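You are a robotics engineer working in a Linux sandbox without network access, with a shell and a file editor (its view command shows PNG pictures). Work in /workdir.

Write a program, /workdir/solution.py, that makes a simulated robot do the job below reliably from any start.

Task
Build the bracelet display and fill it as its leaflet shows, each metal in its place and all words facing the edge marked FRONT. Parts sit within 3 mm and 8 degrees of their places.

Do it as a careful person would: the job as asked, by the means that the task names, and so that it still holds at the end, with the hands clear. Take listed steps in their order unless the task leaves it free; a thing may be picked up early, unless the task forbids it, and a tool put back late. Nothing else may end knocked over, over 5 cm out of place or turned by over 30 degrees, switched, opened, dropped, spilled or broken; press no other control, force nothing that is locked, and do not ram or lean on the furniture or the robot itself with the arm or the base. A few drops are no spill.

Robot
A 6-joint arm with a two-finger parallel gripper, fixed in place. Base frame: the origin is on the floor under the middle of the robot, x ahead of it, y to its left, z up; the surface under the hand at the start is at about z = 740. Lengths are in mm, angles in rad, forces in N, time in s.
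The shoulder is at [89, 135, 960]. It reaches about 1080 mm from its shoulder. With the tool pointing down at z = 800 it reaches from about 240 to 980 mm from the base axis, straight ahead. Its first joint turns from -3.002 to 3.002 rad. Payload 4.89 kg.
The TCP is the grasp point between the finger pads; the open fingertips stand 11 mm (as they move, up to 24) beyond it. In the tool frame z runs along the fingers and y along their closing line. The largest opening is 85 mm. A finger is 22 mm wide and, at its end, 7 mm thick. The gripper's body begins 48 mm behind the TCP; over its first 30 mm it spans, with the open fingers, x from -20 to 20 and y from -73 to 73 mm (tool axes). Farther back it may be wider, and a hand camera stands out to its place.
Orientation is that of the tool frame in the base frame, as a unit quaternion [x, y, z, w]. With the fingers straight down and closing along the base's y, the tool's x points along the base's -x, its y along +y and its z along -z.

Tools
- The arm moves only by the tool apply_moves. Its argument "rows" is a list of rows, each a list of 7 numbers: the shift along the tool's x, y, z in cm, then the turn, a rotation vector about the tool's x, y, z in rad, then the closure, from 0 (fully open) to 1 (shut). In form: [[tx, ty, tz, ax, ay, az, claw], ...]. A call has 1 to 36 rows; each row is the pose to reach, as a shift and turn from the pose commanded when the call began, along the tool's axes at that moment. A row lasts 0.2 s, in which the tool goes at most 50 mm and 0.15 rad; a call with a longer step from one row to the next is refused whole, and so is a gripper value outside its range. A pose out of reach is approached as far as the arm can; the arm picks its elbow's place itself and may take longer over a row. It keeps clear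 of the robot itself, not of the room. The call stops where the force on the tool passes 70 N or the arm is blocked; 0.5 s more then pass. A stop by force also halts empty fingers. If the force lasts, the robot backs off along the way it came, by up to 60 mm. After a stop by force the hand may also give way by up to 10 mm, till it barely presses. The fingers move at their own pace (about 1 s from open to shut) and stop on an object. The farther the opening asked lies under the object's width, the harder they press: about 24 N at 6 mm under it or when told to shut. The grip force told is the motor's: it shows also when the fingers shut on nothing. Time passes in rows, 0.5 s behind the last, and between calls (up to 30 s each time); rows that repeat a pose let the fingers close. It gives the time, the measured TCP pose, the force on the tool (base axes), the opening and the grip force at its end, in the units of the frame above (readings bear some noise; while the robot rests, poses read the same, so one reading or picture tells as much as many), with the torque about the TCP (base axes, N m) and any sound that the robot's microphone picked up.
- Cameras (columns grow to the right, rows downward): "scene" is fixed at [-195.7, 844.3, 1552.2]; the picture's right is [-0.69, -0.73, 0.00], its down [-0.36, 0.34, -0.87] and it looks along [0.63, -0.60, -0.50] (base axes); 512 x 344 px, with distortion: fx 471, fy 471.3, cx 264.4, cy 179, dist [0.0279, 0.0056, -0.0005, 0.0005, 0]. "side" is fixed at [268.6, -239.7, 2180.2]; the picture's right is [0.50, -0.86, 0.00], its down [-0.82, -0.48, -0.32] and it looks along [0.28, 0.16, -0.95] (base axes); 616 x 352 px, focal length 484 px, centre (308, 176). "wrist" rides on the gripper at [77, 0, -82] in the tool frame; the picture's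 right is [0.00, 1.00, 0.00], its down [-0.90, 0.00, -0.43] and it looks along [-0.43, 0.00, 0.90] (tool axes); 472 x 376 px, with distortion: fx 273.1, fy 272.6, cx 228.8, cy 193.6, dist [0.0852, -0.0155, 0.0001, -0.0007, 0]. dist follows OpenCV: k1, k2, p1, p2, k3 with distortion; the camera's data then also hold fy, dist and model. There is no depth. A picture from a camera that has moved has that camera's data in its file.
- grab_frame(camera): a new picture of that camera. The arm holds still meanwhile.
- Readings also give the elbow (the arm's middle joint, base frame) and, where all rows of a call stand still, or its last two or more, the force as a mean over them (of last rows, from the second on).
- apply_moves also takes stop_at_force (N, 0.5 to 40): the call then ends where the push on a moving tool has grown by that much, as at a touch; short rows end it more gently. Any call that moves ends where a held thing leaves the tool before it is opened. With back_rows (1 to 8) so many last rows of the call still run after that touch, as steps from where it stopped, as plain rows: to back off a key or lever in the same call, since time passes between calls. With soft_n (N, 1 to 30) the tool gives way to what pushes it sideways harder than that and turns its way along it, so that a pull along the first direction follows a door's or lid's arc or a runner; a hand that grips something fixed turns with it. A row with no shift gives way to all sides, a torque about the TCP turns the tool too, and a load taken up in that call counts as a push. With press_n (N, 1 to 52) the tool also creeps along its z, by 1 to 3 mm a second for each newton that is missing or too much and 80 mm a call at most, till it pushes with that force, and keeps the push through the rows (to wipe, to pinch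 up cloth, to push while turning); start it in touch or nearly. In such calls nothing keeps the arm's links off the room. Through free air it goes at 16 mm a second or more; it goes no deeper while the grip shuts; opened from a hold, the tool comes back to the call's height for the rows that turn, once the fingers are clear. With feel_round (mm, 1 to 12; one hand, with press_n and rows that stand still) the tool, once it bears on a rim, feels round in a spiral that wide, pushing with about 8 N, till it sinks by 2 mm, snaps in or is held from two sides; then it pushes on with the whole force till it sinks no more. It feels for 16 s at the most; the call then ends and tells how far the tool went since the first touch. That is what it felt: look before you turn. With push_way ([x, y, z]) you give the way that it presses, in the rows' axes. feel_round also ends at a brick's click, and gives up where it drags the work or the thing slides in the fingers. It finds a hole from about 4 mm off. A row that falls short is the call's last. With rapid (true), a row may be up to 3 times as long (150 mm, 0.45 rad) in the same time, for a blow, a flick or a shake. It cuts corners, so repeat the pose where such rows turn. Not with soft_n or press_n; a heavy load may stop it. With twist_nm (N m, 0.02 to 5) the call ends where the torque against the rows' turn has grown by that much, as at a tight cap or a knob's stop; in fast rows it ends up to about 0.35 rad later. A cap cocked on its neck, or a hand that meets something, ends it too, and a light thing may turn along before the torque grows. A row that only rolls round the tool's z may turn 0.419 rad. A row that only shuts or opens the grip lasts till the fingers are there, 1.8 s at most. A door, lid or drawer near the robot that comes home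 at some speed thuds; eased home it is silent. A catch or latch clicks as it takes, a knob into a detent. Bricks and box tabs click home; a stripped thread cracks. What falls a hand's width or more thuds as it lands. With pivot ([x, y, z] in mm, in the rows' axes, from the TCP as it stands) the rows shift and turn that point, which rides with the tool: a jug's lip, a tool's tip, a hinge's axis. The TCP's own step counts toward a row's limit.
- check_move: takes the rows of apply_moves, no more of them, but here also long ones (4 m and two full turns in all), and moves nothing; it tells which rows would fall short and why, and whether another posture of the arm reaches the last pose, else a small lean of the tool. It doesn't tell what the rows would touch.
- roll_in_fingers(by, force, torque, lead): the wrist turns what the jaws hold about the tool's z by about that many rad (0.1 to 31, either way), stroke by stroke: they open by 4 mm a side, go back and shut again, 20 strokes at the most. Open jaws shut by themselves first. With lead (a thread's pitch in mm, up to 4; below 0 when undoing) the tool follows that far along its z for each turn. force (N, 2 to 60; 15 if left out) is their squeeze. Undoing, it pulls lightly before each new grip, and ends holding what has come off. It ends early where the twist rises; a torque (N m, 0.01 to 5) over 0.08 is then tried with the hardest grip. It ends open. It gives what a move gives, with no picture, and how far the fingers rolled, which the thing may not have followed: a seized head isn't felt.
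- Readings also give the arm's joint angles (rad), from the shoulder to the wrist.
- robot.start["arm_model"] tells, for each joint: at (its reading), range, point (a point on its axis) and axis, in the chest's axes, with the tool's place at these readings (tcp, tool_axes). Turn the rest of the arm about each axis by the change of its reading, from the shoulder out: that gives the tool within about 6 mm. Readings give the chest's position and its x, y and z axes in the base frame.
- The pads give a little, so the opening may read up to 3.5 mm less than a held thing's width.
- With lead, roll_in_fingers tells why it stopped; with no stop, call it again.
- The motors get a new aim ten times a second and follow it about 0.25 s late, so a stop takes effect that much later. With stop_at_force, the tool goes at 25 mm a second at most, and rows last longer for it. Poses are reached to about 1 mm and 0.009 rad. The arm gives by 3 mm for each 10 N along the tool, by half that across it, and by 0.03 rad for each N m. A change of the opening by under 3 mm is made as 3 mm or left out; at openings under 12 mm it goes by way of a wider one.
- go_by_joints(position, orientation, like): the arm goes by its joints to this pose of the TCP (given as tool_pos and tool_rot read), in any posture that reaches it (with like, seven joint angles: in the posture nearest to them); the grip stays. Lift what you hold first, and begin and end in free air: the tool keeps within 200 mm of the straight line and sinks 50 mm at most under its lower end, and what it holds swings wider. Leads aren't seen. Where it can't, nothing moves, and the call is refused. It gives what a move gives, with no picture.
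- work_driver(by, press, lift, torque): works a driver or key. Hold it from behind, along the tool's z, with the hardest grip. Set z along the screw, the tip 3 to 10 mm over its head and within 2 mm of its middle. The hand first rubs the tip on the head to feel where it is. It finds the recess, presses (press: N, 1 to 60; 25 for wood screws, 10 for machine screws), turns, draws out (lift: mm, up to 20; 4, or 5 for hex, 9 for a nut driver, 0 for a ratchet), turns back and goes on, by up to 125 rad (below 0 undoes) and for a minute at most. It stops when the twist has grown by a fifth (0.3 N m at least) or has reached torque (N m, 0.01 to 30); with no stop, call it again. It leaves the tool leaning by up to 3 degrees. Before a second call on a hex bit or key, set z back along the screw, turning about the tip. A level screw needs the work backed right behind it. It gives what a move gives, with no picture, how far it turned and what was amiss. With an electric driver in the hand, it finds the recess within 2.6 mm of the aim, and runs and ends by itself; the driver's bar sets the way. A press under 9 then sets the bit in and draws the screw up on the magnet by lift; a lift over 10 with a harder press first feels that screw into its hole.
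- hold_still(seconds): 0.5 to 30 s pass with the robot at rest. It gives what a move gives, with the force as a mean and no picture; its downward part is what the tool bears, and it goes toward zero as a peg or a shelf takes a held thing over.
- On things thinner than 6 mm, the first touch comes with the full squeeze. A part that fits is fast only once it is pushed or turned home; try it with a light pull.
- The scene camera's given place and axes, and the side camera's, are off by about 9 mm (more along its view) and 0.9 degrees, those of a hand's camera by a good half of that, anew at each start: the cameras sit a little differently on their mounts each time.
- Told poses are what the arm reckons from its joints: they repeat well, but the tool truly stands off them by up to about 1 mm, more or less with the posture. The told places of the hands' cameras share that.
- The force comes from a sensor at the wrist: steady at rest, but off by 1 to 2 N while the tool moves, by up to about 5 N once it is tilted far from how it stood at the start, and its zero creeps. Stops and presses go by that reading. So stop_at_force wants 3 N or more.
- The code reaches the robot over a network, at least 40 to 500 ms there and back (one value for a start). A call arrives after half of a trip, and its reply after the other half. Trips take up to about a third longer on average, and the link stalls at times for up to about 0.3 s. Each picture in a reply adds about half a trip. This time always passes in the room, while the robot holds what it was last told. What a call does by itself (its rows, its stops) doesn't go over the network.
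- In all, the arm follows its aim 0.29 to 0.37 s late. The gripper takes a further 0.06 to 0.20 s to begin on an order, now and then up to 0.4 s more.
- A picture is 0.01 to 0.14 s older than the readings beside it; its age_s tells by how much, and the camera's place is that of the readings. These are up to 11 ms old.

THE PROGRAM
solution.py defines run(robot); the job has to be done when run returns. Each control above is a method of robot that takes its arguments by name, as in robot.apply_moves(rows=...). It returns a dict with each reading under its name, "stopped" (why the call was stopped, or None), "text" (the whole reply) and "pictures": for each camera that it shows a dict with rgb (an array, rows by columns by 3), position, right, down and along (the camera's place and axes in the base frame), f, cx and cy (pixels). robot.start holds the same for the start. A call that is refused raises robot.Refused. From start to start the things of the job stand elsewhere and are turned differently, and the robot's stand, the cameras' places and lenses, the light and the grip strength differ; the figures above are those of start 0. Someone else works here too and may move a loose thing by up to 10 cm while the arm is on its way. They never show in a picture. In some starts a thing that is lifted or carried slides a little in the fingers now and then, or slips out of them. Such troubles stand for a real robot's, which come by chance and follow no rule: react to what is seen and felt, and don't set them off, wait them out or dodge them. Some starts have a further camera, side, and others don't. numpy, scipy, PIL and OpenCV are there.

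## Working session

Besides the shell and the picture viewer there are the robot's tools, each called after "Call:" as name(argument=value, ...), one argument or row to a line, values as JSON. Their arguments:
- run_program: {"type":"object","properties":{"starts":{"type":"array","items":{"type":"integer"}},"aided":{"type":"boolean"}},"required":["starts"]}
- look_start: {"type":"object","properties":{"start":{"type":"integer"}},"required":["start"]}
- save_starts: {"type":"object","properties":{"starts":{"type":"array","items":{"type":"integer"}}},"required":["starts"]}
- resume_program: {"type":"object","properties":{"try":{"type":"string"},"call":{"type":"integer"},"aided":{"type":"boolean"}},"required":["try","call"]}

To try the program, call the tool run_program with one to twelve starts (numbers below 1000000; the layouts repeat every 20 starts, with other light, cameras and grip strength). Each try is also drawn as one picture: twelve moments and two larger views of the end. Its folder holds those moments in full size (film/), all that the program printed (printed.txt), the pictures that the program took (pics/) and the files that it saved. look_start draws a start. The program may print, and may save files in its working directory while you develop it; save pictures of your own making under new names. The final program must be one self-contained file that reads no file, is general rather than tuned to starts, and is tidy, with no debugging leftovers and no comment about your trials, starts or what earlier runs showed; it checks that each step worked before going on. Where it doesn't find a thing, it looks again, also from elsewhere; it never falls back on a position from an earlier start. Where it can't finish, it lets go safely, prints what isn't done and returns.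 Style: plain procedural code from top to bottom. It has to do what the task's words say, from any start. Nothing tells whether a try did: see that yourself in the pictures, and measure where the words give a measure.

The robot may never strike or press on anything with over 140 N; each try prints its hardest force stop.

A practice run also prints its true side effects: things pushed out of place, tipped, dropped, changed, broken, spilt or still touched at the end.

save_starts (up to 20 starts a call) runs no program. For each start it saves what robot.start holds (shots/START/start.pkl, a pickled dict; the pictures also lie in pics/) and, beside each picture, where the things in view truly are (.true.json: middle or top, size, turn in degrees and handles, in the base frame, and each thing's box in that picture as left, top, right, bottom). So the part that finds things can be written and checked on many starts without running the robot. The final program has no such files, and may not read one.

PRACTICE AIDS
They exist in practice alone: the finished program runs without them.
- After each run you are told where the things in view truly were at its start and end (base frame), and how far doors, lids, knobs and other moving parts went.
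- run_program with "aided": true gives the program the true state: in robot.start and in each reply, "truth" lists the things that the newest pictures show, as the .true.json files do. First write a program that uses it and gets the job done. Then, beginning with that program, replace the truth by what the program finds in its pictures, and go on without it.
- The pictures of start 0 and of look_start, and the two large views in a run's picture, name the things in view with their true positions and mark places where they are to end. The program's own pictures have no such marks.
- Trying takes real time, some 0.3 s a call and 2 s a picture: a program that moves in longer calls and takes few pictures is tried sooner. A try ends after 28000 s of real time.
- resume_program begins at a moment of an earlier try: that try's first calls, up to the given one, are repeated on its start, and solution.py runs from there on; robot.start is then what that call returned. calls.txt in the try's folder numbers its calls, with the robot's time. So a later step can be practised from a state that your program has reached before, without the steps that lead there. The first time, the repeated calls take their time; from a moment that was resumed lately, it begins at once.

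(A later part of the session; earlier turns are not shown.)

```bash
cd /workdir/dev; cat s3_*.py s4_*.py
```

```text
# ---------------------------------------------------------------- pictures

def make_view(picture, tool=None, opening=None):
    """A picture with its camera; `tool` and `opening` are given for the wrist camera.

    Edges count only where the view's "interest" is 1.
    """
    told = np.eye(4)
    axes = np.array([picture["right"], picture["down"], picture["along"]], float).T
    told[:3, :3] = Rotation.from_matrix(axes).as_matrix()
    told[:3, 3] = picture["position"]
    light = 400 * (np.asarray(picture["rgb"], np.float32) / 255) ** 2.2
    return {"image": cv2.GaussianBlur(light, (0, 0), 0.6), "told": told, "tool": tool, "opening": opening, "held": [],
            "interest": np.ones(light.shape[:2], np.float32),
            "focal": np.array([picture["f"], picture.get("fy", picture["f"])], float),
            "centre": np.array([picture["cx"], picture["cy"]], float) - 0.5,
            "dist": np.array(picture.get("dist", np.zeros(5)), float)}


def camera_of(view):
    return view["told"] if view["tool"] is None else view["told"] @ state["mount"]


def project(view, points):
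    """Pixels of points in the base frame, and whether each lies in the picture."""
    local = transform(inverse(camera_of(view)), points)
    depth = np.maximum(local[..., 2], 1.0)
    x, y = local[..., 0] / depth, local[..., 1] / depth
    k1, k2, p1, p2, k3 = view["dist"]
    r2 = np.minimum(x * x + y * y, 2.0)
    radial = 1 + r2 * (k1 + r2 * (k2 + r2 * k3))
    bent = np.stack([x * radial + 2 * p1 * x * y + p2 * (r2 + 2 * x * x),
                     y * radial + p1 * (r2 + 2 * y * y) + 2 * p2 * x * y], -1)
    pixels = bent * view["focal"] + view["centre"]
    height, width = view["image"].shape[:2]
    inside = (local[..., 2] > 20) & (pixels > 3).all(-1) & (pixels < [width - 4, height - 4]).all(-1)
    return pixels, inside


def sample(image, pixels):
    """The image's values at an array of pixels."""
    flat = pixels.reshape(-1, 2).astype(np.float32)
    padded = np.resize(flat, (len(flat) // 1024 + 1, 1024, 2))
    values = cv2.remap(image, padded, None, cv2.INTER_LINEAR, borderMode=cv2.BORDER_REPLICATE)
    return values.reshape(-1, *image.shape[2:])[:len(flat)].reshape(pixels.shape[:-1] + image.shape[2:])


def fingertip(opening):
    """How far the fingertips stand beyond the TCP at this opening."""
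    return np.sqrt(57.15 ** 2 - (opening / 2 - 5.5) ** 2) - 32.6


def gripper_boxes(opening):
    """Boxes that hold the fingers and their linkage, in the tool frame."""
    inner, tip = opening / 2, fingertip(opening)
    finger = np.array([[[-11.5, inner - 0.5, tip - 40], [11.5, inner + 7.5, tip]],
                       [[-8.0, inner, tip - 40], [8.0, inner + 15.0, tip - 6.0]],
                       [[-10.0, inner, tip - 45], [10.0, inner + 22.0, tip - 24.0]],
                       [[-19.0, inner, tip - 62], [19.0, inner + 31.0, tip - 38.0]],
                       [[-20.0, max(inner - 22.0, 5), -80], [20.0, 73.0, -48.0]]])
    other = finger.copy()
    other[:, :, 1] = -finger[:, ::-1, 1]
    return np.concatenate([finger, other])


def hidden(eye, points, T, boxes, shrink):
    """Which points lie behind, or in, the boxes at pose T as seen from the eye."""
    back = inverse(T)
    eye = transform(back, eye)
    rays = (transform(back, points) - eye).T[:, None].copy() + 1e-9
    low, high = (boxes[:, 0] + shrink - eye).T[..., None] / rays, (boxes[:, 1] - shrink - eye).T[..., None] / rays
    enter, leave = np.minimum(low, high).max(0), np.maximum(low, high).min(0)
    return ((enter < leave) & (enter < 1) & (leave > 0)).any(0)


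def blocked(view, points, others):
    """Which points the gripper or the other parts, as (shape, pose) pairs, hide in this view."""
    eye, result = camera_of(view)[:3, 3], np.zeros(len(points), bool)
    if view["tool"] is not None:
        result |= hidden(eye, points, view["tool"], gripper_boxes(view["opening"] + 2.5), -0.8)
    for shape, T in [*others, *view["held"]]:
        if len(shape["boxes"]):
            result |= hidden(eye, points, T, shape["boxes"], 0.3)
    return result


def visible_edges(view, shape, T, others=()):
    """The shape's edge points in sight: their rows, pixels, normals in the picture and weights."""
    rows = shape["edges"]
    points = transform(T, rows[:, :3])
    pixels, inside = project(view, points)
    to_eye = transform(inverse(T), camera_of(view)[:3, 3]) - rows[:, :3]
    facing = np.c_[(rows[:, 6:9] * to_eye).sum(1) > 0, (rows[:, 9:12] * to_eye).sum(1) > 0]
    keep = np.flatnonzero(inside & facing.any(1))
    keep = keep[~blocked(view, points[keep], [(shape, T), *others])]
    rows, pixels, facing = rows[keep], pixels[keep], facing[keep]
    along = project(view, transform(T, rows[:, :3] + rows[:, 3:6]))[0] - pixels
    scale = np.linalg.norm(along, axis=1) + 1e-9
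    normals = np.c_[-along[:, 1], along[:, 0]] / scale[:, None]
    weights = np.clip(scale * np.linalg.norm(to_eye[keep], axis=1) / view["focal"][0] * 1.5, 0, 1)
    weights = np.where(facing.all(1), shape["crease"] * weights, weights)
    for face in (0, 1):
        far = project(view, transform(T, rows[:, :3] + rows[:, 12 + 3 * face:15 + 3 * face]))[0]
        narrow = facing[:, face] & (np.abs(((far - pixels) * normals).sum(1)) < 3)
        weights = np.where(narrow, 0.3 * weights, weights)
    return rows, pixels, normals, weights


def contrast_across(image, pixels, normals, offsets):
    """How strongly the colour changes along each normal, at these offsets from each pixel."""
    places = pixels[..., None, :] + normals[..., None, :] * offsets[:, None]
    across = normals[..., None, :]
    along = across[..., ::-1] * [1, -1]
    ahead = sample(image, places + 0.8 * across + 0.7 * along) + sample(image, places + 0.8 * across - 0.7 * along)
    behind = sample(image, places - 0.8 * across + 0.7 * along) + sample(image, places - 0.8 * across - 0.7 * along)
    return np.linalg.norm(ahead - behind, axis=-1) / 2, (ahead + behind).mean(-1) / 4


def nearest_edges(view, pixels, normals, reach):
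    """For each pixel the way along its normal to the likeliest edge, and that edge's clearness."""
    offsets = np.arange(-reach - 0.5, reach + 0.6, 0.5)
    change, level = contrast_across(view["image"], pixels, normals, offsets)
    left, middle, right = change[:, :-2], change[:, 1:-1], change[:, 2:]
    strength = middle / (level[:, 1:-1] + 4)
    clearness = strength ** 2 / (strength ** 2 + 0.2 ** 2) * ((middle >= left) & (middle > right))
    best = (clearness * strength ** 0.3 * np.exp(-(offsets[1:-1] / reach) ** 2 * 1.5)).argmax(1)
    at = np.arange(len(pixels)), best
    bend = np.minimum(left[at] - 2 * middle[at] + right[at], -1e-6)
    return offsets[1:-1][best] + np.clip(0.25 * (left[at] - right[at]) / bend, -0.5, 0.5), clearness[at]


def edge_equations(view, shape, T, others, reach, frame):
    """Misses in pixels with their weights, and their slopes by a motion of the frame and of the camera."""
    rows, pixels, normals, weights = visible_edges(view, shape, T, others)
    if not len(rows):
        return np.zeros(0), np.zeros(0), np.zeros(0), np.zeros((0, 6)), np.zeros((0, 6))
    miss, clearness = nearest_edges(view, pixels, normals, reach)
    to_camera, points = inverse(camera_of(view)) @ frame, transform(inverse(frame) @ T, rows[:, :3])
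    local = transform(to_camera, points)
    slope = np.c_[normals, -(normals * local[:, :2]).sum(1) / local[:, 2]] * view["focal"][0] / local[:, 2:]
    in_frame = slope @ to_camera[:3, :3]
    trust = sample(view["interest"], pixels + miss[:, None] * normals) * clearness / (1 + (miss / max(0.35 * reach, 0.6)) ** 2) ** 2
    return miss, weights, trust, np.c_[in_frame, np.cross(points, in_frame)], -np.c_[slope, np.cross(local, slope)]


# ---------------------------------------------------------------- fitting shapes to pictures

def leeway(x, y, z, about_x, about_y, about_z):
    """How far a part is expected to be off a guess, along and about the axes."""
    return np.r_[x, y, z, np.radians([about_x, about_y, about_z])]


LYING = leeway(15, 15, 0.3, 0.05, 0.05, 15)
LEVEL = leeway(15, 15, 8, 0.05, 0.05, 15)
LOOSE = leeway(15, 15, 8, 10, 10, 15)
SEATED = leeway(2, 2, 0.3, 0.1, 0.1, 3)


def fit_motion(bodies, views, guess, spread, others=()):
    """The motion that lays (shape, pose) pairs on the edges in the views; `spread` holds in the frame `guess`."""
    frame, stiffness = guess, np.diag(3.0 / spread ** 2)
    for reach in (9, 6, 4, 3, 2, 2):
        moved = [(shape, frame @ inverse(guess) @ T) for shape, T in bodies]
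        matrix, vector = stiffness.copy(), stiffness @ to_step(inverse(frame) @ guess)
        for i, (shape, T) in enumerate(moved):
            for view in views:
                miss, weights, trust, slopes, _ = edge_equations(
                    view, shape, T, [*moved[:i], *moved[i + 1:], *others], reach, frame)
                matrix += slopes.T @ (slopes * (weights * trust)[:, None])
                vector += slopes.T @ (weights * trust * miss)
        frame = frame @ from_step(np.linalg.solve(matrix, vector))
    return frame @ inverse(guess)


def agreement(kind, views, T, others=()):
    """The share of the part's outline, at pose T, that the views confirm."""
    found, total = 0.0, 0.0
    for view in views:
        _, weights, trust, _, _ = edge_equations(view, SHAPES[kind], T, others, 2.5, T)
        found, total = found + weights @ trust, total + weights.sum()
    return found / max(total, 0.3 * len(SHAPES[kind]["edges"]))


def weakest_agreement(kind, views, T, others):
    """The agreement in the direction that is confirmed least, which a single line in the pictures can't raise."""
    sums = np.zeros(2)
    for view in views:
        _, weights, trust, _, slopes = edge_equations(view, SHAPES[kind], T, others, 2.5, T)
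        normals = slopes[:, :2] / np.linalg.norm(slopes[:, :2], axis=1)[:, None]
        sums += [np.linalg.eigvalsh(normals.T @ (normals * each[:, None]))[0] for each in (weights * trust, weights)]
    return sums[0] / max(sums[1], 0.2 * len(SHAPES[kind]["edges"]))


def fit(kind, views, tiers, others=(), frame=None, margin=0.05):
    """A part's pose and its agreement with the views.

    Each tier holds guesses and their leeway; a later tier has to agree better by the margin to be believed.
    """
    best = None, -1.0
    for guesses, spread in tiers:
        poses = [fit_motion([(SHAPES[kind], T)], views, pose(*T[:3, 3]) if frame is None else frame, spread, others) @ T
                 for T in guesses]
        found = max(((T, agreement(kind, views, T, others)) for T in poses), key=lambda pair: pair[1], default=best)
        if found[1] > best[1] + margin:
            best = found
    return best


def calibrate(views, guess):
    """Finds how the wrist camera really sits on the hand; returns the plinth's pose and its agreement.

    The plinth is fitted to each view alone, then to all these fits at once, and last to all the edges.
    """
    spread = np.r_[leeway(30, 30, 0.03, 0.02, 0.02, 10), leeway(5, 5, 7, 0.7, 0.7, 0.7)]
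    corners, state["mount"] = patch((-135, 135), (-95, 95), PLINTH_HEIGHT, 100), np.eye(4)
    guesses, targets = [shifted(guess, *shift) for shift in patch((-21, 21), (-21, 21), 0, 8)], []
    for view in views:
        T, _ = fit("plinth", [view], [(guesses, leeway(15, 15, 8, 1, 1, 3))])
        targets.append(project(view, transform(T, corners)))

    def misses(step):
        state["mount"], points = from_step(step[6:]), transform(guess @ from_step(step[:6]), corners)
        in_views = [(project(view, points)[0] - pixels)[inside] for view, (pixels, inside) in zip(views, targets)]
        return np.r_[np.vstack(in_views).ravel(), step / spread]

    step = least_squares(misses, np.zeros(12), x_scale=spread, loss="soft_l1").x
    T, state["mount"], prior = guess @ from_step(step[:6]), from_step(step[6:]), np.diag(0.3 / spread ** 2)
    for reach in (4, 3, 3, 2, 2, 2):
        matrix, vector = prior.copy(), prior @ np.r_[to_step(inverse(T) @ guess), -to_step(state["mount"])]
        for view in views:
            miss, weights, trust, by_part, by_camera = edge_equations(view, SHAPES["plinth"], T, (), reach, T)
            slopes = np.c_[by_part, by_camera]
            matrix += slopes.T @ (slopes * (weights * trust)[:, None])
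            vector += slopes.T @ (weights * trust * miss)
        step = np.linalg.solve(matrix, vector)
        T, state["mount"] = T @ from_step(step[:6]), state["mount"] @ from_step(step[6:])
    return T, agreement("plinth", views, T)


def colours_at(views, T, points, others=()):
    """The colours that the views show at these points of a part."""
    places, colours = transform(T, points), [np.zeros((0, 3))]
    for view in views:
        pixels, inside = project(view, places)
        colours.append(sample(view["image"], pixels)[inside & ~blocked(view, places, others)])
    return np.vstack(colours)


# ---------------------------------------------------------------- searching the table

TURNS = {"plinth": range(0, 180, 2), "board": range(0, 180, 2), "side": range(0, 360, 3), "step": range(0, 180, 2),
         "sign": range(0, 180, 2), "former": range(0, 180, 15), "cuff": range(0, 360, 15)}


def aim_of(view):
    """The point of the table in the middle of a view."""
    camera = camera_of(view)
    return camera[:3, 3] + camera[:3, 2] * (TABLE - camera[2, 3]) / camera[2, 2]


def gripper_mask(view):
    mask = np.zeros(view["image"].shape[:2], np.uint8)
    if view["tool"] is not None:
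        for box in gripper_boxes(view["opening"]):
            pixels = project(view, transform(view["tool"], corners_of(box[None])))[0]
            cv2.fillConvexPoly(mask, cv2.convexHull(np.int32(np.clip(pixels, -9999, 9999))), 1)
    return mask.astype(np.float32)


def edge_maps(view, x, y, z):
    """The picture as seen from above on a grid at height z, as one map of edges for each 15 degrees."""
    pixels, inside = project(view, np.stack([x, y, np.full(x.shape, z)], -1))
    seen = cv2.erode(np.uint8(inside & (sample(gripper_mask(view), pixels) < 0.5)), np.ones((3, 3))) > 0
    image = np.log(cv2.GaussianBlur(sample(view["image"], pixels), (0, 0), 0.5) + 6)
    dx, dy = (cv2.Sobel(image, -1, *order) / 4 for order in ((1, 0), (0, 1)))
    xx, xy, yy = ((a * b).sum(-1) for a, b in ((dx, dx), (dx, dy), (dy, dy)))
    change = np.sqrt(xx + yy)
    ridge = np.maximum(change - cv2.GaussianBlur(change, (0, 0), 1.5), 0)
    clearness, maps = sample(view["interest"], pixels) * ridge ** 2 / (ridge ** 2 + 0.05 ** 2), []
    for angle in np.radians(np.arange(0, 360, 30)):
        aligned = np.maximum((xx - yy) * np.cos(angle) + 2 * xy * np.sin(angle), 0) / (xx + yy + 1e-9)
        response = cv2.GaussianBlur(np.float32(clearness * aligned ** 3), (0, 0), 0.9)
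        maps.append(np.where(seen, np.minimum(1.6 * response, 1), 0.15))
    return np.float32(maps)


def search(view, kind, radius, rests, count, cell=2.0, turns=None):
    """The likeliest poses, with their scores, for a part near the middle of a view.

    Each of `rests` is a height over the table and a way of lying, which is tried at every place and turn.
    """
    shape, centre = SHAPES[kind], aim_of(view)
    open_view = {**view, "told": camera_of(view), "tool": None, "held": []}
    pad = int(max(np.hypot(*transform(rest, shape["edges"][:, :3]).T[:2]).max() for rest in rests) / cell) + 2
    ticks = np.arange(-int(radius / cell) - pad, int(radius / cell) + pad + 1) * cell
    x, y = np.meshgrid(centre[0] + ticks, centre[1] + ticks)
    size, maps, found = len(ticks) - 2 * pad, {}, []
    for rest in rests:
        best, best_yaw = np.zeros((size, size), np.float32), np.zeros((size, size))
        for yaw in TURNS[kind] if turns is None else turns:
            T = pose(*centre, yaw) @ rest
            rows, _, _, weights = visible_edges(open_view, shape, T)
            places, ways = transform(T, rows[:, :3]) - centre, rows[:, 3:6] @ T[:3, :3].T
            keep = np.flatnonzero((weights > 0.25) & (np.abs(ways[:, 2]) < 0.5))
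            keep, score = keep[::len(keep) // 70 + 1], np.zeros((size, size), np.float32)
            for place, way in zip(places[keep], ways[keep]):
                height, (i, j) = 3 * round(place[2] / 3), np.rint(place[:2] / cell).astype(int) + pad
                if height not in maps:
                    maps[height] = edge_maps(view, x, y, TABLE + height)
                score += maps[height][round(bearing(way) / 15 + 6) % 12, j:j + size, i:i + size]
            score /= max(len(keep), 20)
            best_yaw[score > best] = yaw
            best = np.maximum(best, score)
        peaks = np.argwhere(best >= cv2.dilate(best, np.ones((int(24 / cell) | 1,) * 2)))
        found += [(best[j, i], pose(x[j + pad, i + pad], y[j + pad, i + pad], TABLE, best_yaw[j, i]) @ rest)
                  for j, i in peaks[np.argsort(-best[tuple(peaks.T)])[:count]]]
    return sorted(found, key=lambda pair: -pair[0])


def tint_of(colours):
    """The logarithms of red over green and of blue over green."""
    logs = np.log(colours + 2)
    return logs[..., [0, 2]] - logs[..., [1]]


def brightness(colours):
    return np.log(colours.mean(-1) + 4)


def bareness(colours):
    """How much colours are like that of the bare table, from 0 to 1."""
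    return np.exp(-np.sum((tint_of(colours) - state["table_tint"]) ** 2, -1) / 0.2 ** 2)


def likeness(colours, colour):
    """How much colours are like this one, from 0 to 1."""
    return np.exp(-np.sum((tint_of(colours) - tint_of(colour)) ** 2, -1) / 0.3 ** 2
                  - (brightness(colours) - brightness(colour)) ** 2 / 1.2 ** 2)


def measure_at(views, points, measure):
    """A measure of the colour at each point, as a mean over the views; not a number where none shows it."""
    total, count = 0.0, 0
    for view in views:
        pixels, inside = project(view, points)
        inside &= sample(gripper_mask(view), pixels) < 0.5
        total, count = total + inside * measure(sample(view["image"], pixels)), count + inside
    return np.where(count > 0, total / np.maximum(count, 1), np.nan)


def border(views, guess, measure, length, along, across):
    """The straight border on the table, near the x axis of `guess`, over which a measure rises most towards +y.

    Returns the rise and the pose of the border's middle.
    """
    x, y = np.meshgrid(np.arange(-along - length / 2, along + length / 2, 5.0), np.arange(-across, across, 3.0))
    found = []
    for turn in np.arange(-25, 25, 0.5):
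        T = guess @ pose(yaw=turn)
        values = measure_at(views, transform(T, np.stack([x, y, 0 * x], -1)), measure)
        rise = cv2.blur(np.nan_to_num(values[4:] - values[:-4]), (int(length / 5), 3), borderType=cv2.BORDER_CONSTANT)
        row, column = np.unravel_index(rise.argmax(), rise.shape)
        found.append((rise.max(), T @ pose(x[0, column], y[row + 2, 0])))
    return max(found, key=lambda pair: pair[0])
```

```bash
cd /workdir/dev; cat s5_*.py; cat hook.py
```

```text
# ---------------------------------------------------------------- the arm's reach
# The hand frame is the tool frame turned upright: z up, y along the closing line, the camera at -x.

UPRIGHT = np.diag([-1.0, 1.0, -1.0, 1.0])
CAMERA_IN_HAND = np.array([-77.0, 0.0, 80.0])
SHOULDER = np.array([60.0, 0.0, 960.0])
ROLL_LIMIT = 168.0
JOINT_RADIUS = 68.0


def arm_of(hand):
    """The wrist's centre, the level axes of the arm's plane, and the way from the forearm to the wrist."""
    wrist = transform(hand, [0, 0, 242])
    x, y, _ = wrist - SHOULDER
    angle = np.arctan2(y, x) - np.arcsin(min(133 / np.hypot(x, y), 1))
    out, left = np.array([np.cos(angle), np.sin(angle), 0]), np.array([-np.sin(angle), np.cos(angle), 0])
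    link = np.cross(left, hand[:3, 2])
    return wrist, out, left, link / np.linalg.norm(link)


def roll_of(hand):
    """How far the last joint is from the middle of its range."""
    link = arm_of(hand)[3]
    return -np.degrees(np.arctan2(link @ hand[:3, 1], link @ hand[:3, 0]))


def stretch(hand):
    """How far the pose lies beyond the arm's reach; below zero it is within."""
    wrist, out, _, link = arm_of(hand)
    way = wrist - 100 * link - SHOULDER
    return np.hypot(way @ out, way[2]) - 812


def cramp(hand):
    """How far the pose lies too near the robot's base; below zero it is far enough."""
    return 295 - np.hypot(*(arm_of(hand)[0] - SHOULDER)[:2])


def hand_boxes(opening):
    """Boxes that hold the gripper and its camera, in the hand frame."""
    fingers = np.sort(gripper_boxes(opening) * [-1, 1, -1], axis=1)
    return np.concatenate([fingers, [[[-42, -45, 78], [42, 45, 200]], [[-102, -28, 62], [0, 28, 200]]]])


def joints_of(hand):
    """The middles of the wrist's housings and of the forearm's end."""
    wrist, _, left, link = arm_of(hand)
    return np.array([wrist, wrist - 100 * link, wrist - 100 * link - 127 * left])


def arm_room(hand, points):
    """The distance from the wrist and the forearm to these points and to the table."""
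    joints = joints_of(hand)
    return min(cdist(joints, points).min(), joints[:, 2].min() - TABLE) - JOINT_RADIUS


def wall_room(hand, opening):
    """The distance from the hand, the wrist and the forearm to the wall."""
    if state["wall"] is None:
        return np.inf
    back = inverse(state["wall"])
    return min(transform(back, joints_of(hand))[:, 1].min() - JOINT_RADIUS,
               transform(back @ hand, corners_of(hand_boxes(opening)))[:, 1].min())


def within_reach(hand):
    """The pose itself, or the nearest one that the arm can take and that keeps off the wall."""
    hand = shifted(hand, *transform(pose(yaw=bearing(arm_of(hand)[0] - SHOULDER)), [max(cramp(hand), 0), 0, 0]))
    roll = roll_of(hand)
    hand = hand @ pose(yaw=np.clip(roll, -ROLL_LIMIT, ROLL_LIMIT) - roll)
    while wall_room(hand, state["opening"]) < 20:
        hand = shifted(hand, *(4 * state["wall"][:3, 1]))
    while stretch(hand) > 0:
        hand = shifted(hand, *(-4 * arm_of(hand)[1]))
    return hand


def between(start, end, share):
    """A pose on the straight way, turned so that the last joint stays in its range."""
    leans = [to_step(inverse(levelled(T)) @ T) for T in (start, end)]
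    lean = from_step(leans[0] + share * (leans[1] - leans[0]))
    place = start[:3, 3] + share * (end[:3, 3] - start[:3, 3])
    about = roll_of(end) - roll_of(start) + wrap(bearing(arm_of(end)[1]) - bearing(arm_of(start)[1]))
    turn = about + wrap(yaw_of(end) - yaw_of(start) - about)
    return pose(*place, yaw_of(start) + share * turn) @ lean


# ---------------------------------------------------------------- keeping clear

def all_but(*parts):
    return [other for other in state["parts"] if not any(other is part for part in parts)]


def obstacles(*left_out):
    """Points on everything known that stands on the table."""
    clouds = [transform(part["pose"], SHAPES[part["kind"]]["points"]) for part in all_but(state["held"], *left_out)]
    return np.vstack([state["leaflet"], *clouds])


def room_round(T, boxes, points, upward=1.0):
    """How far the boxes at pose T, and the space over them, are from the points and the table.

    Distances up and down count `upward` times.
    """
    local = transform(inverse(T), points)
    corners = corners_of(boxes)
    near = ((local > corners.min(0) - 50) & (local < corners.max(0) + [50, 50, np.inf])).all(1)
    local = local[near][:, None, :]
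    outside = np.maximum((boxes[:, 0] - local) * [1, 1, upward], (local - boxes[:, 1]) * [1, 1, 0]).clip(0)
    over_table = upward * (transform(T, corners)[:, 2].min() - TABLE)
    return min(np.linalg.norm(outside, axis=-1).min(initial=50.0), over_table)


def clearance(hand, points):
    """How much room the hand and what it holds have at a pose."""
    room = min(room_round(hand, hand_boxes(state["opening"]), points), arm_room(hand, points))
    if state["held"]:
        frame = levelled(hand)
        held = transform(inverse(frame) @ hand @ state["in_hand"], SHAPES[state["held"]["kind"]]["points"])
        room = min(room, room_round(frame, np.array([[held.min(0), held.max(0)]]), points))
    return room


def lift_needed(hand, room, points):
    """How far a pose has to be raised to have this much room."""
    low, high = 0.0, 0.0 if clearance(hand, points) >= room else max(TABLE + 390 - hand[2, 3], 0)
    while high - low > 3:
        middle = (low + high) / 2
        low, high = (low, middle) if clearance(shifted(hand, z=middle), points) >= room else (middle, high)
    return high


def raised(hand, room):
    hand = within_reach(hand)
    return within_reach(shifted(hand, z=lift_needed(hand, room, obstacles())))


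# ---------------------------------------------------------------- moving

def note(reply):
    """Keeps the readings of a reply."""
    tool = np.eye(4)
    tool[:3, :3] = Rotation.from_quat(reply["tool_rot"]).as_matrix()
    tool[:3, 3] = reply["tool_pos"]
    state.update(hand=tool @ UPRIGHT, opening=reply["grip_width"], stopped=reply["stopped"])


def send(robot, poses, **options):
    """Drives the hand through these poses, one row each; tells whether nothing stopped it."""
    back = inverse(state["hand"] @ UPRIGHT)
    steps = [to_step(back @ T @ UPRIGHT) for T in poses]
    rows = [[*map(float, step[:3] / 10), *map(float, step[3:]), state["claw"]] for step in steps]
    try:
        note(robot.apply_moves(rows=rows, **options))
    except robot.Refused as refusal:
        print(f"A move was refused: {refusal}")
        state["stopped"] = None
        return False
    part = state["held"]
    if part:
        part["pose"] = part["last_held"] = state["hand"] @ state["in_hand"]
        if state["opening"] < 0.6 * state["width"] or "left the tool" in str(state["stopped"]):
            print(f"The {part['kind']} slipped out of the fingers.")
            part["fallen"], state["held"] = True, None
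            return False
    return not state["stopped"]


def rows_between(start, end, pace):
    """How many rows the way between two poses takes at full pace."""
    return max(apart(start, end)[0] / pace, 8 * apart(start, between(start, end, 1 / 8))[1] / 6.0, 0.01)


def follow(robot, path, pace):
    """Moves the hand along a path, starting and ending gently; tells whether nothing stopped it."""
    path = [state["hand"], *path]
    marks = np.cumsum([0, *(rows_between(start, end, pace) for start, end in zip(path, path[1:]))])
    count = int(np.ceil(1.6 * marks[-1]))
    shares = 0.5 - 0.5 * np.cos(np.pi * np.arange(1, count + 1) / count)
    places = np.interp(shares * marks[-1], marks, np.arange(len(path))).clip(0, len(path) - 1.000001)
    poses = [between(path[int(place)], path[int(place) + 1], place % 1) for place in places]
    return all(send(robot, poses[first:first + 36]) for first in range(0, count, 36))


def move(robot, goal, pace=30.0):
    return follow(robot, [goal], pace)


def settle(robot, goal):
    """Brings the hand to a pose as closely as the arm allows."""
    for _ in range(3):
        if not move(robot, goal, 15.0):
            return False
        miss = to_step(inverse(goal) @ state["hand"])
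        if np.hypot(miss[0], miss[1]) < 0.3 and np.abs(miss[3:]).max() < 0.003:
            break
    return True


def creep(robot, goal, stride, force):
    """Moves in short rows until the goal or a touch; tells whether it got there untouched."""
    start = state["hand"]
    count = int(np.clip(np.ceil(apart(start, goal)[0] / stride), 1, 36))
    return send(robot, [between(start, goal, (i + 1) / count) for i in range(count)], stop_at_force=force)


def travel(robot, goal):
    """Takes the hand to a pose, over whatever stands in the way but no higher than that asks for."""
    start, points = state["hand"], obstacles()
    shares = np.linspace(0, 1, int(rows_between(start, goal, 20.0)) + 2)
    room = 20.0 if len(shares) > 8 else min(20.0, clearance(start, points) - 1, clearance(goal, points) - 1)
    path = [within_reach(between(start, goal, share)) for share in shares]
    needs = np.array([T[2, 3] + lift_needed(T, room, points) for T in path])
    steps = np.abs(np.arange(len(path))[:, None] - np.arange(len(path)))
    heights = (needs - 20.0 * (steps - 1).clip(0)).max(1) if len(path) > 8 else np.full(len(path), needs.max())
    heights = np.minimum(np.maximum.accumulate(heights), np.maximum.accumulate(heights[::-1])[::-1])
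    path = [within_reach(shifted(T, z=height - T[2, 3])) for T, height in zip(path, heights)]
    if max(apart(T, between(start, goal, share))[0] for T, share in zip(path, shares)) < 1:
        return move(robot, goal)
    return move(robot, path[0]) and follow(robot, path[1:], 35.0) and move(robot, goal)


def grip(robot, opening):
    state["claw"] = float(np.clip(1 - opening / 85.3, 0, 1))
    send(robot, [state["hand"]])


# ---------------------------------------------------------------- looking

def look(robot):
    """A new view from the wrist camera."""
    view = make_view(robot.grab_frame(camera="wrist")["pictures"]["wrist"], np.eye(4), state["opening"])
    view["tool"] = view["told"] @ state["tool_in_camera"]
    state["hand"] = view["tool"] @ UPRIGHT
    if state["held"]:
        view["held"] = [(SHAPES[state["held"]["kind"]], state["hand"] @ state["in_hand"])]
    return view


def view_from(robot, hand):
    travel(robot, hand)
    return look(robot)


def viewpoint(target, yaw, distance, lean):
    """The hand pose from which the camera has a point in clear view at this distance."""
    hand = pose(yaw=yaw, pitch=-lean)
    sight = hand[:3, :3] @ pose(pitch=-14)[:3, :3] @ [0, 0, -distance]
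    return raised(shifted(hand, *(target - sight - transform(hand, CAMERA_IN_HAND))), 40)


def views_round(robot, centre, spots):
    """Views of spots round a point, each as (away from the robot, to its left, turn, distance, lean)."""
    frame = pose(*centre[:2], max(centre[2], TABLE + PLINTH_HEIGHT), bearing(centre))
    return [view_from(robot, viewpoint(transform(frame, [x, y, 0]), yaw_of(frame) + turn, distance, lean))
            for x, y, turn, distance, lean in spots]

# ---- dev hook
import pickle, time as _time, sys as _sys
_LOG=[]; _look=look; _run=run; _SN={}; _J=[None]; DROPS={}; RESUME=None
def _flush(last=False):
    k=(len(_LOG)-1)//50
    if _LOG and (last or len(_LOG)%50==0):
        pickle.dump(_LOG[50*k:],open(f'log{k:02d}.pkl','wb'))
        for i in range(50*k,len(_LOG)): _LOG[i]=None
def look(robot):
    v=_look(robot); e={k:x for k,x in v.items() if k not in ('image','held','interest')}; e['rgb']=robot._pic['rgb']; e['truth']=robot._truth
    f=_sys._getframe(1); e['by']=f.f_code.co_name+'<'+f.f_back.f_code.co_name
    e['state']=pickle.loads(pickle.dumps(state)); e['n']=robot._n; _LOG.append(e)
    e['i']=len(_LOG)-1; _flush()
    return v
class _R:
    def __init__(s,r): s._r=r; s.start=r.start; s.Refused=r.Refused; s._n=0; s._truth=None; s._calls=open('trace.txt','w')
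    def __getattr__(s,n):
        def f(**k):
            o=getattr(s._r,n)(**k); s._n+=1
            if n=='grab_frame' and k['camera']=='wrist': s._pic=o['pictures'][k['camera']]; s._truth=o.get('truth'); print(s._n,'look',len(_LOG),file=s._calls)
            elif 'tool_pos' in o:
                fr=_sys._getframe(1); names=[]
                while fr and len(names)<4:
                    if fr.f_code.co_name not in ('<genexpr>','follow','send','_send','<listcomp>'): names.append(fr.f_code.co_name)
                    fr=fr.f_back
                print(s._n,'<'.join(names),len(k.get('rows',[])),k.get('stop_at_force',''),o['time'],o['tool_pos'],o['force'],o['grip_width'],o['finger_force'],(o['stopped'] or '')[:50],o.get('sound') or o.get('sounds') or '',file=s._calls)
                if o['stopped'] and 'as much as was asked' not in o['stopped']: show('STOP '+'<'.join(names)+' '+o['stopped'][:70])
            s._calls.flush()
            return o
        return f
_build=build; _work_on=work_on; _hunt=hunt; _travel=travel; _follow=follow
def build(robot,jobs): _J[0]=jobs; _build(robot,jobs)
def _snap(robot): _SN[robot._n]=pickle.dumps((state,_J[0])); show(f'snap {robot._n}')
def work_on(robot,job): _snap(robot); state['_job']=job['name']; _work_on(robot,job)
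def hunt(robot,part): _snap(robot); _hunt(robot,part); _truths(robot,part)
def _truths(robot,part):
    t=robot._truth; t=t.get('things',t) if isinstance(t,dict) else t
    key={'side':'side','step':'step','sign':'sign','former':'former','cuff':'wide cuff'}[part['kind']]
    c=[x for x in t or [] if isinstance(x,dict) and key in x.get('name','')]
    m=middle_of(part['kind'],part['pose'])
    if c:
        x=min(c,key=lambda x:np.linalg.norm(np.array(x['centre'])-m)); show(f"  truth near {np.round(m)}: "+str({k:v for k,v in x.items() if k in ('centre','yaw','tilt')})[:160])
_send=send; _carry=carry; _D={'t':None}; _rng=np.random.default_rng(0)
def carry(robot,target):
    job=[j for j in _J[0] if j['name']==state['_job']][0]; n=[j['name'] for j in _J[0]].index(job['name']); _D['t']=None
    if DROPS.get(n) and np.linalg.norm((target-place_of(job))[:2,3])<8 and np.linalg.norm((target-state['held']['pose'])[:2,3])>60:
        lo,hi=DROPS.pop(n); _D['t']=(target,_rng.uniform(lo,hi))
    r=_carry(robot,target); _D['t']=None; return r
def send(robot,poses,**o):
    part=state['held']
    if part and _D['t']:
        target,dist=_D['t']; d=[np.linalg.norm((T@state['in_hand']-target)[:2,3]) for T in poses]
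        k=next((i for i,x in enumerate(d) if x<=dist+.5),None)
        if k is not None:
            _D['t']=None; back=inverse(state['hand']@UPRIGHT); c=float(np.clip(1-(state['opening']+8)/85.3,0,1))
            k=max(k-1,0); P=list(poses[:k+3]); P+=[P[-1]]*2; P=P[:36]
            rows=[[*map(float,s[:3]/10),*map(float,s[3:]),state['claw'] if i<k else c] for i,s in enumerate(to_step(back@T@UPRIGHT) for T in P)]
            note(robot.apply_moves(rows=rows)); part['pose']=part['last_held']=state['hand']@state['in_hand']
            state['claw']=c; state['held']=None; part['fallen']=True; _send(robot,[state['hand']]*3)
            show(f'TEST drop {part["kind"]} {dist:.0f} d',part['pose'],place_of([j for j in _J[0] if j['name']==state['_job']][0])); return False
    return _send(robot,poses,**o)
def run(robot):
    global _rng
    t=_time.process_time(); R=_R(robot); _rng=np.random.default_rng(int(np.asarray(robot.start['pictures']['wrist']['rgb']).sum()))
    try:
        if RESUME:
            RS=min(RESUME,key=lambda r:np.linalg.norm(pickle.loads(r[1])[0]['hand'][:3,3]-robot.start['tool_pos'])); st,jobs=pickle.loads(RS[1]); state.update(st); [p.setdefault('last_held',p['pose']) for p in state['parts']]; R._n=RS[0]; build(R,jobs); print('left',[j['name'] for j in jobs if not is_done(j)][:1])
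        else: _run(R)
    finally:
        _flush(len(_LOG)%50>0); pickle.dump(_SN,open('snaps.pkl','wb')); pickle.dump(state,open('state.pkl','wb')); print('cpu',round(_time.process_time()-t))
_dbg=open('dbg.txt','w')
def show(name, T=None, ref=None):
    if T is None: print(f"[{len(_LOG)-1}]",name,file=_dbg); return
    if ref is not None:
        D=inverse(ref)@T
        if abs(yaw_of(D))>150: D=D@pose(yaw=180)
        T=D; name+=' d'
    import warnings; warnings.simplefilter('ignore')
    e=Rotation.from_matrix(T[:3,:3]).as_euler('ZYX',degrees=True)
    print(f"[{len(_LOG)-1}]",name,'%.1f %.1f %.1f | %.1f %.1f %.1f'%(*T[:3,3],*e),file=_dbg); _dbg.flush()
_print=print
def print(*a,**k):
    if 'file' in k: return _print(*a,**k)
    _print(*a,file=_dbg); _dbg.flush()
    _print(*a[:1] if len(str(a))<150 else [str(a[0])[:120]],*a[1:])
```

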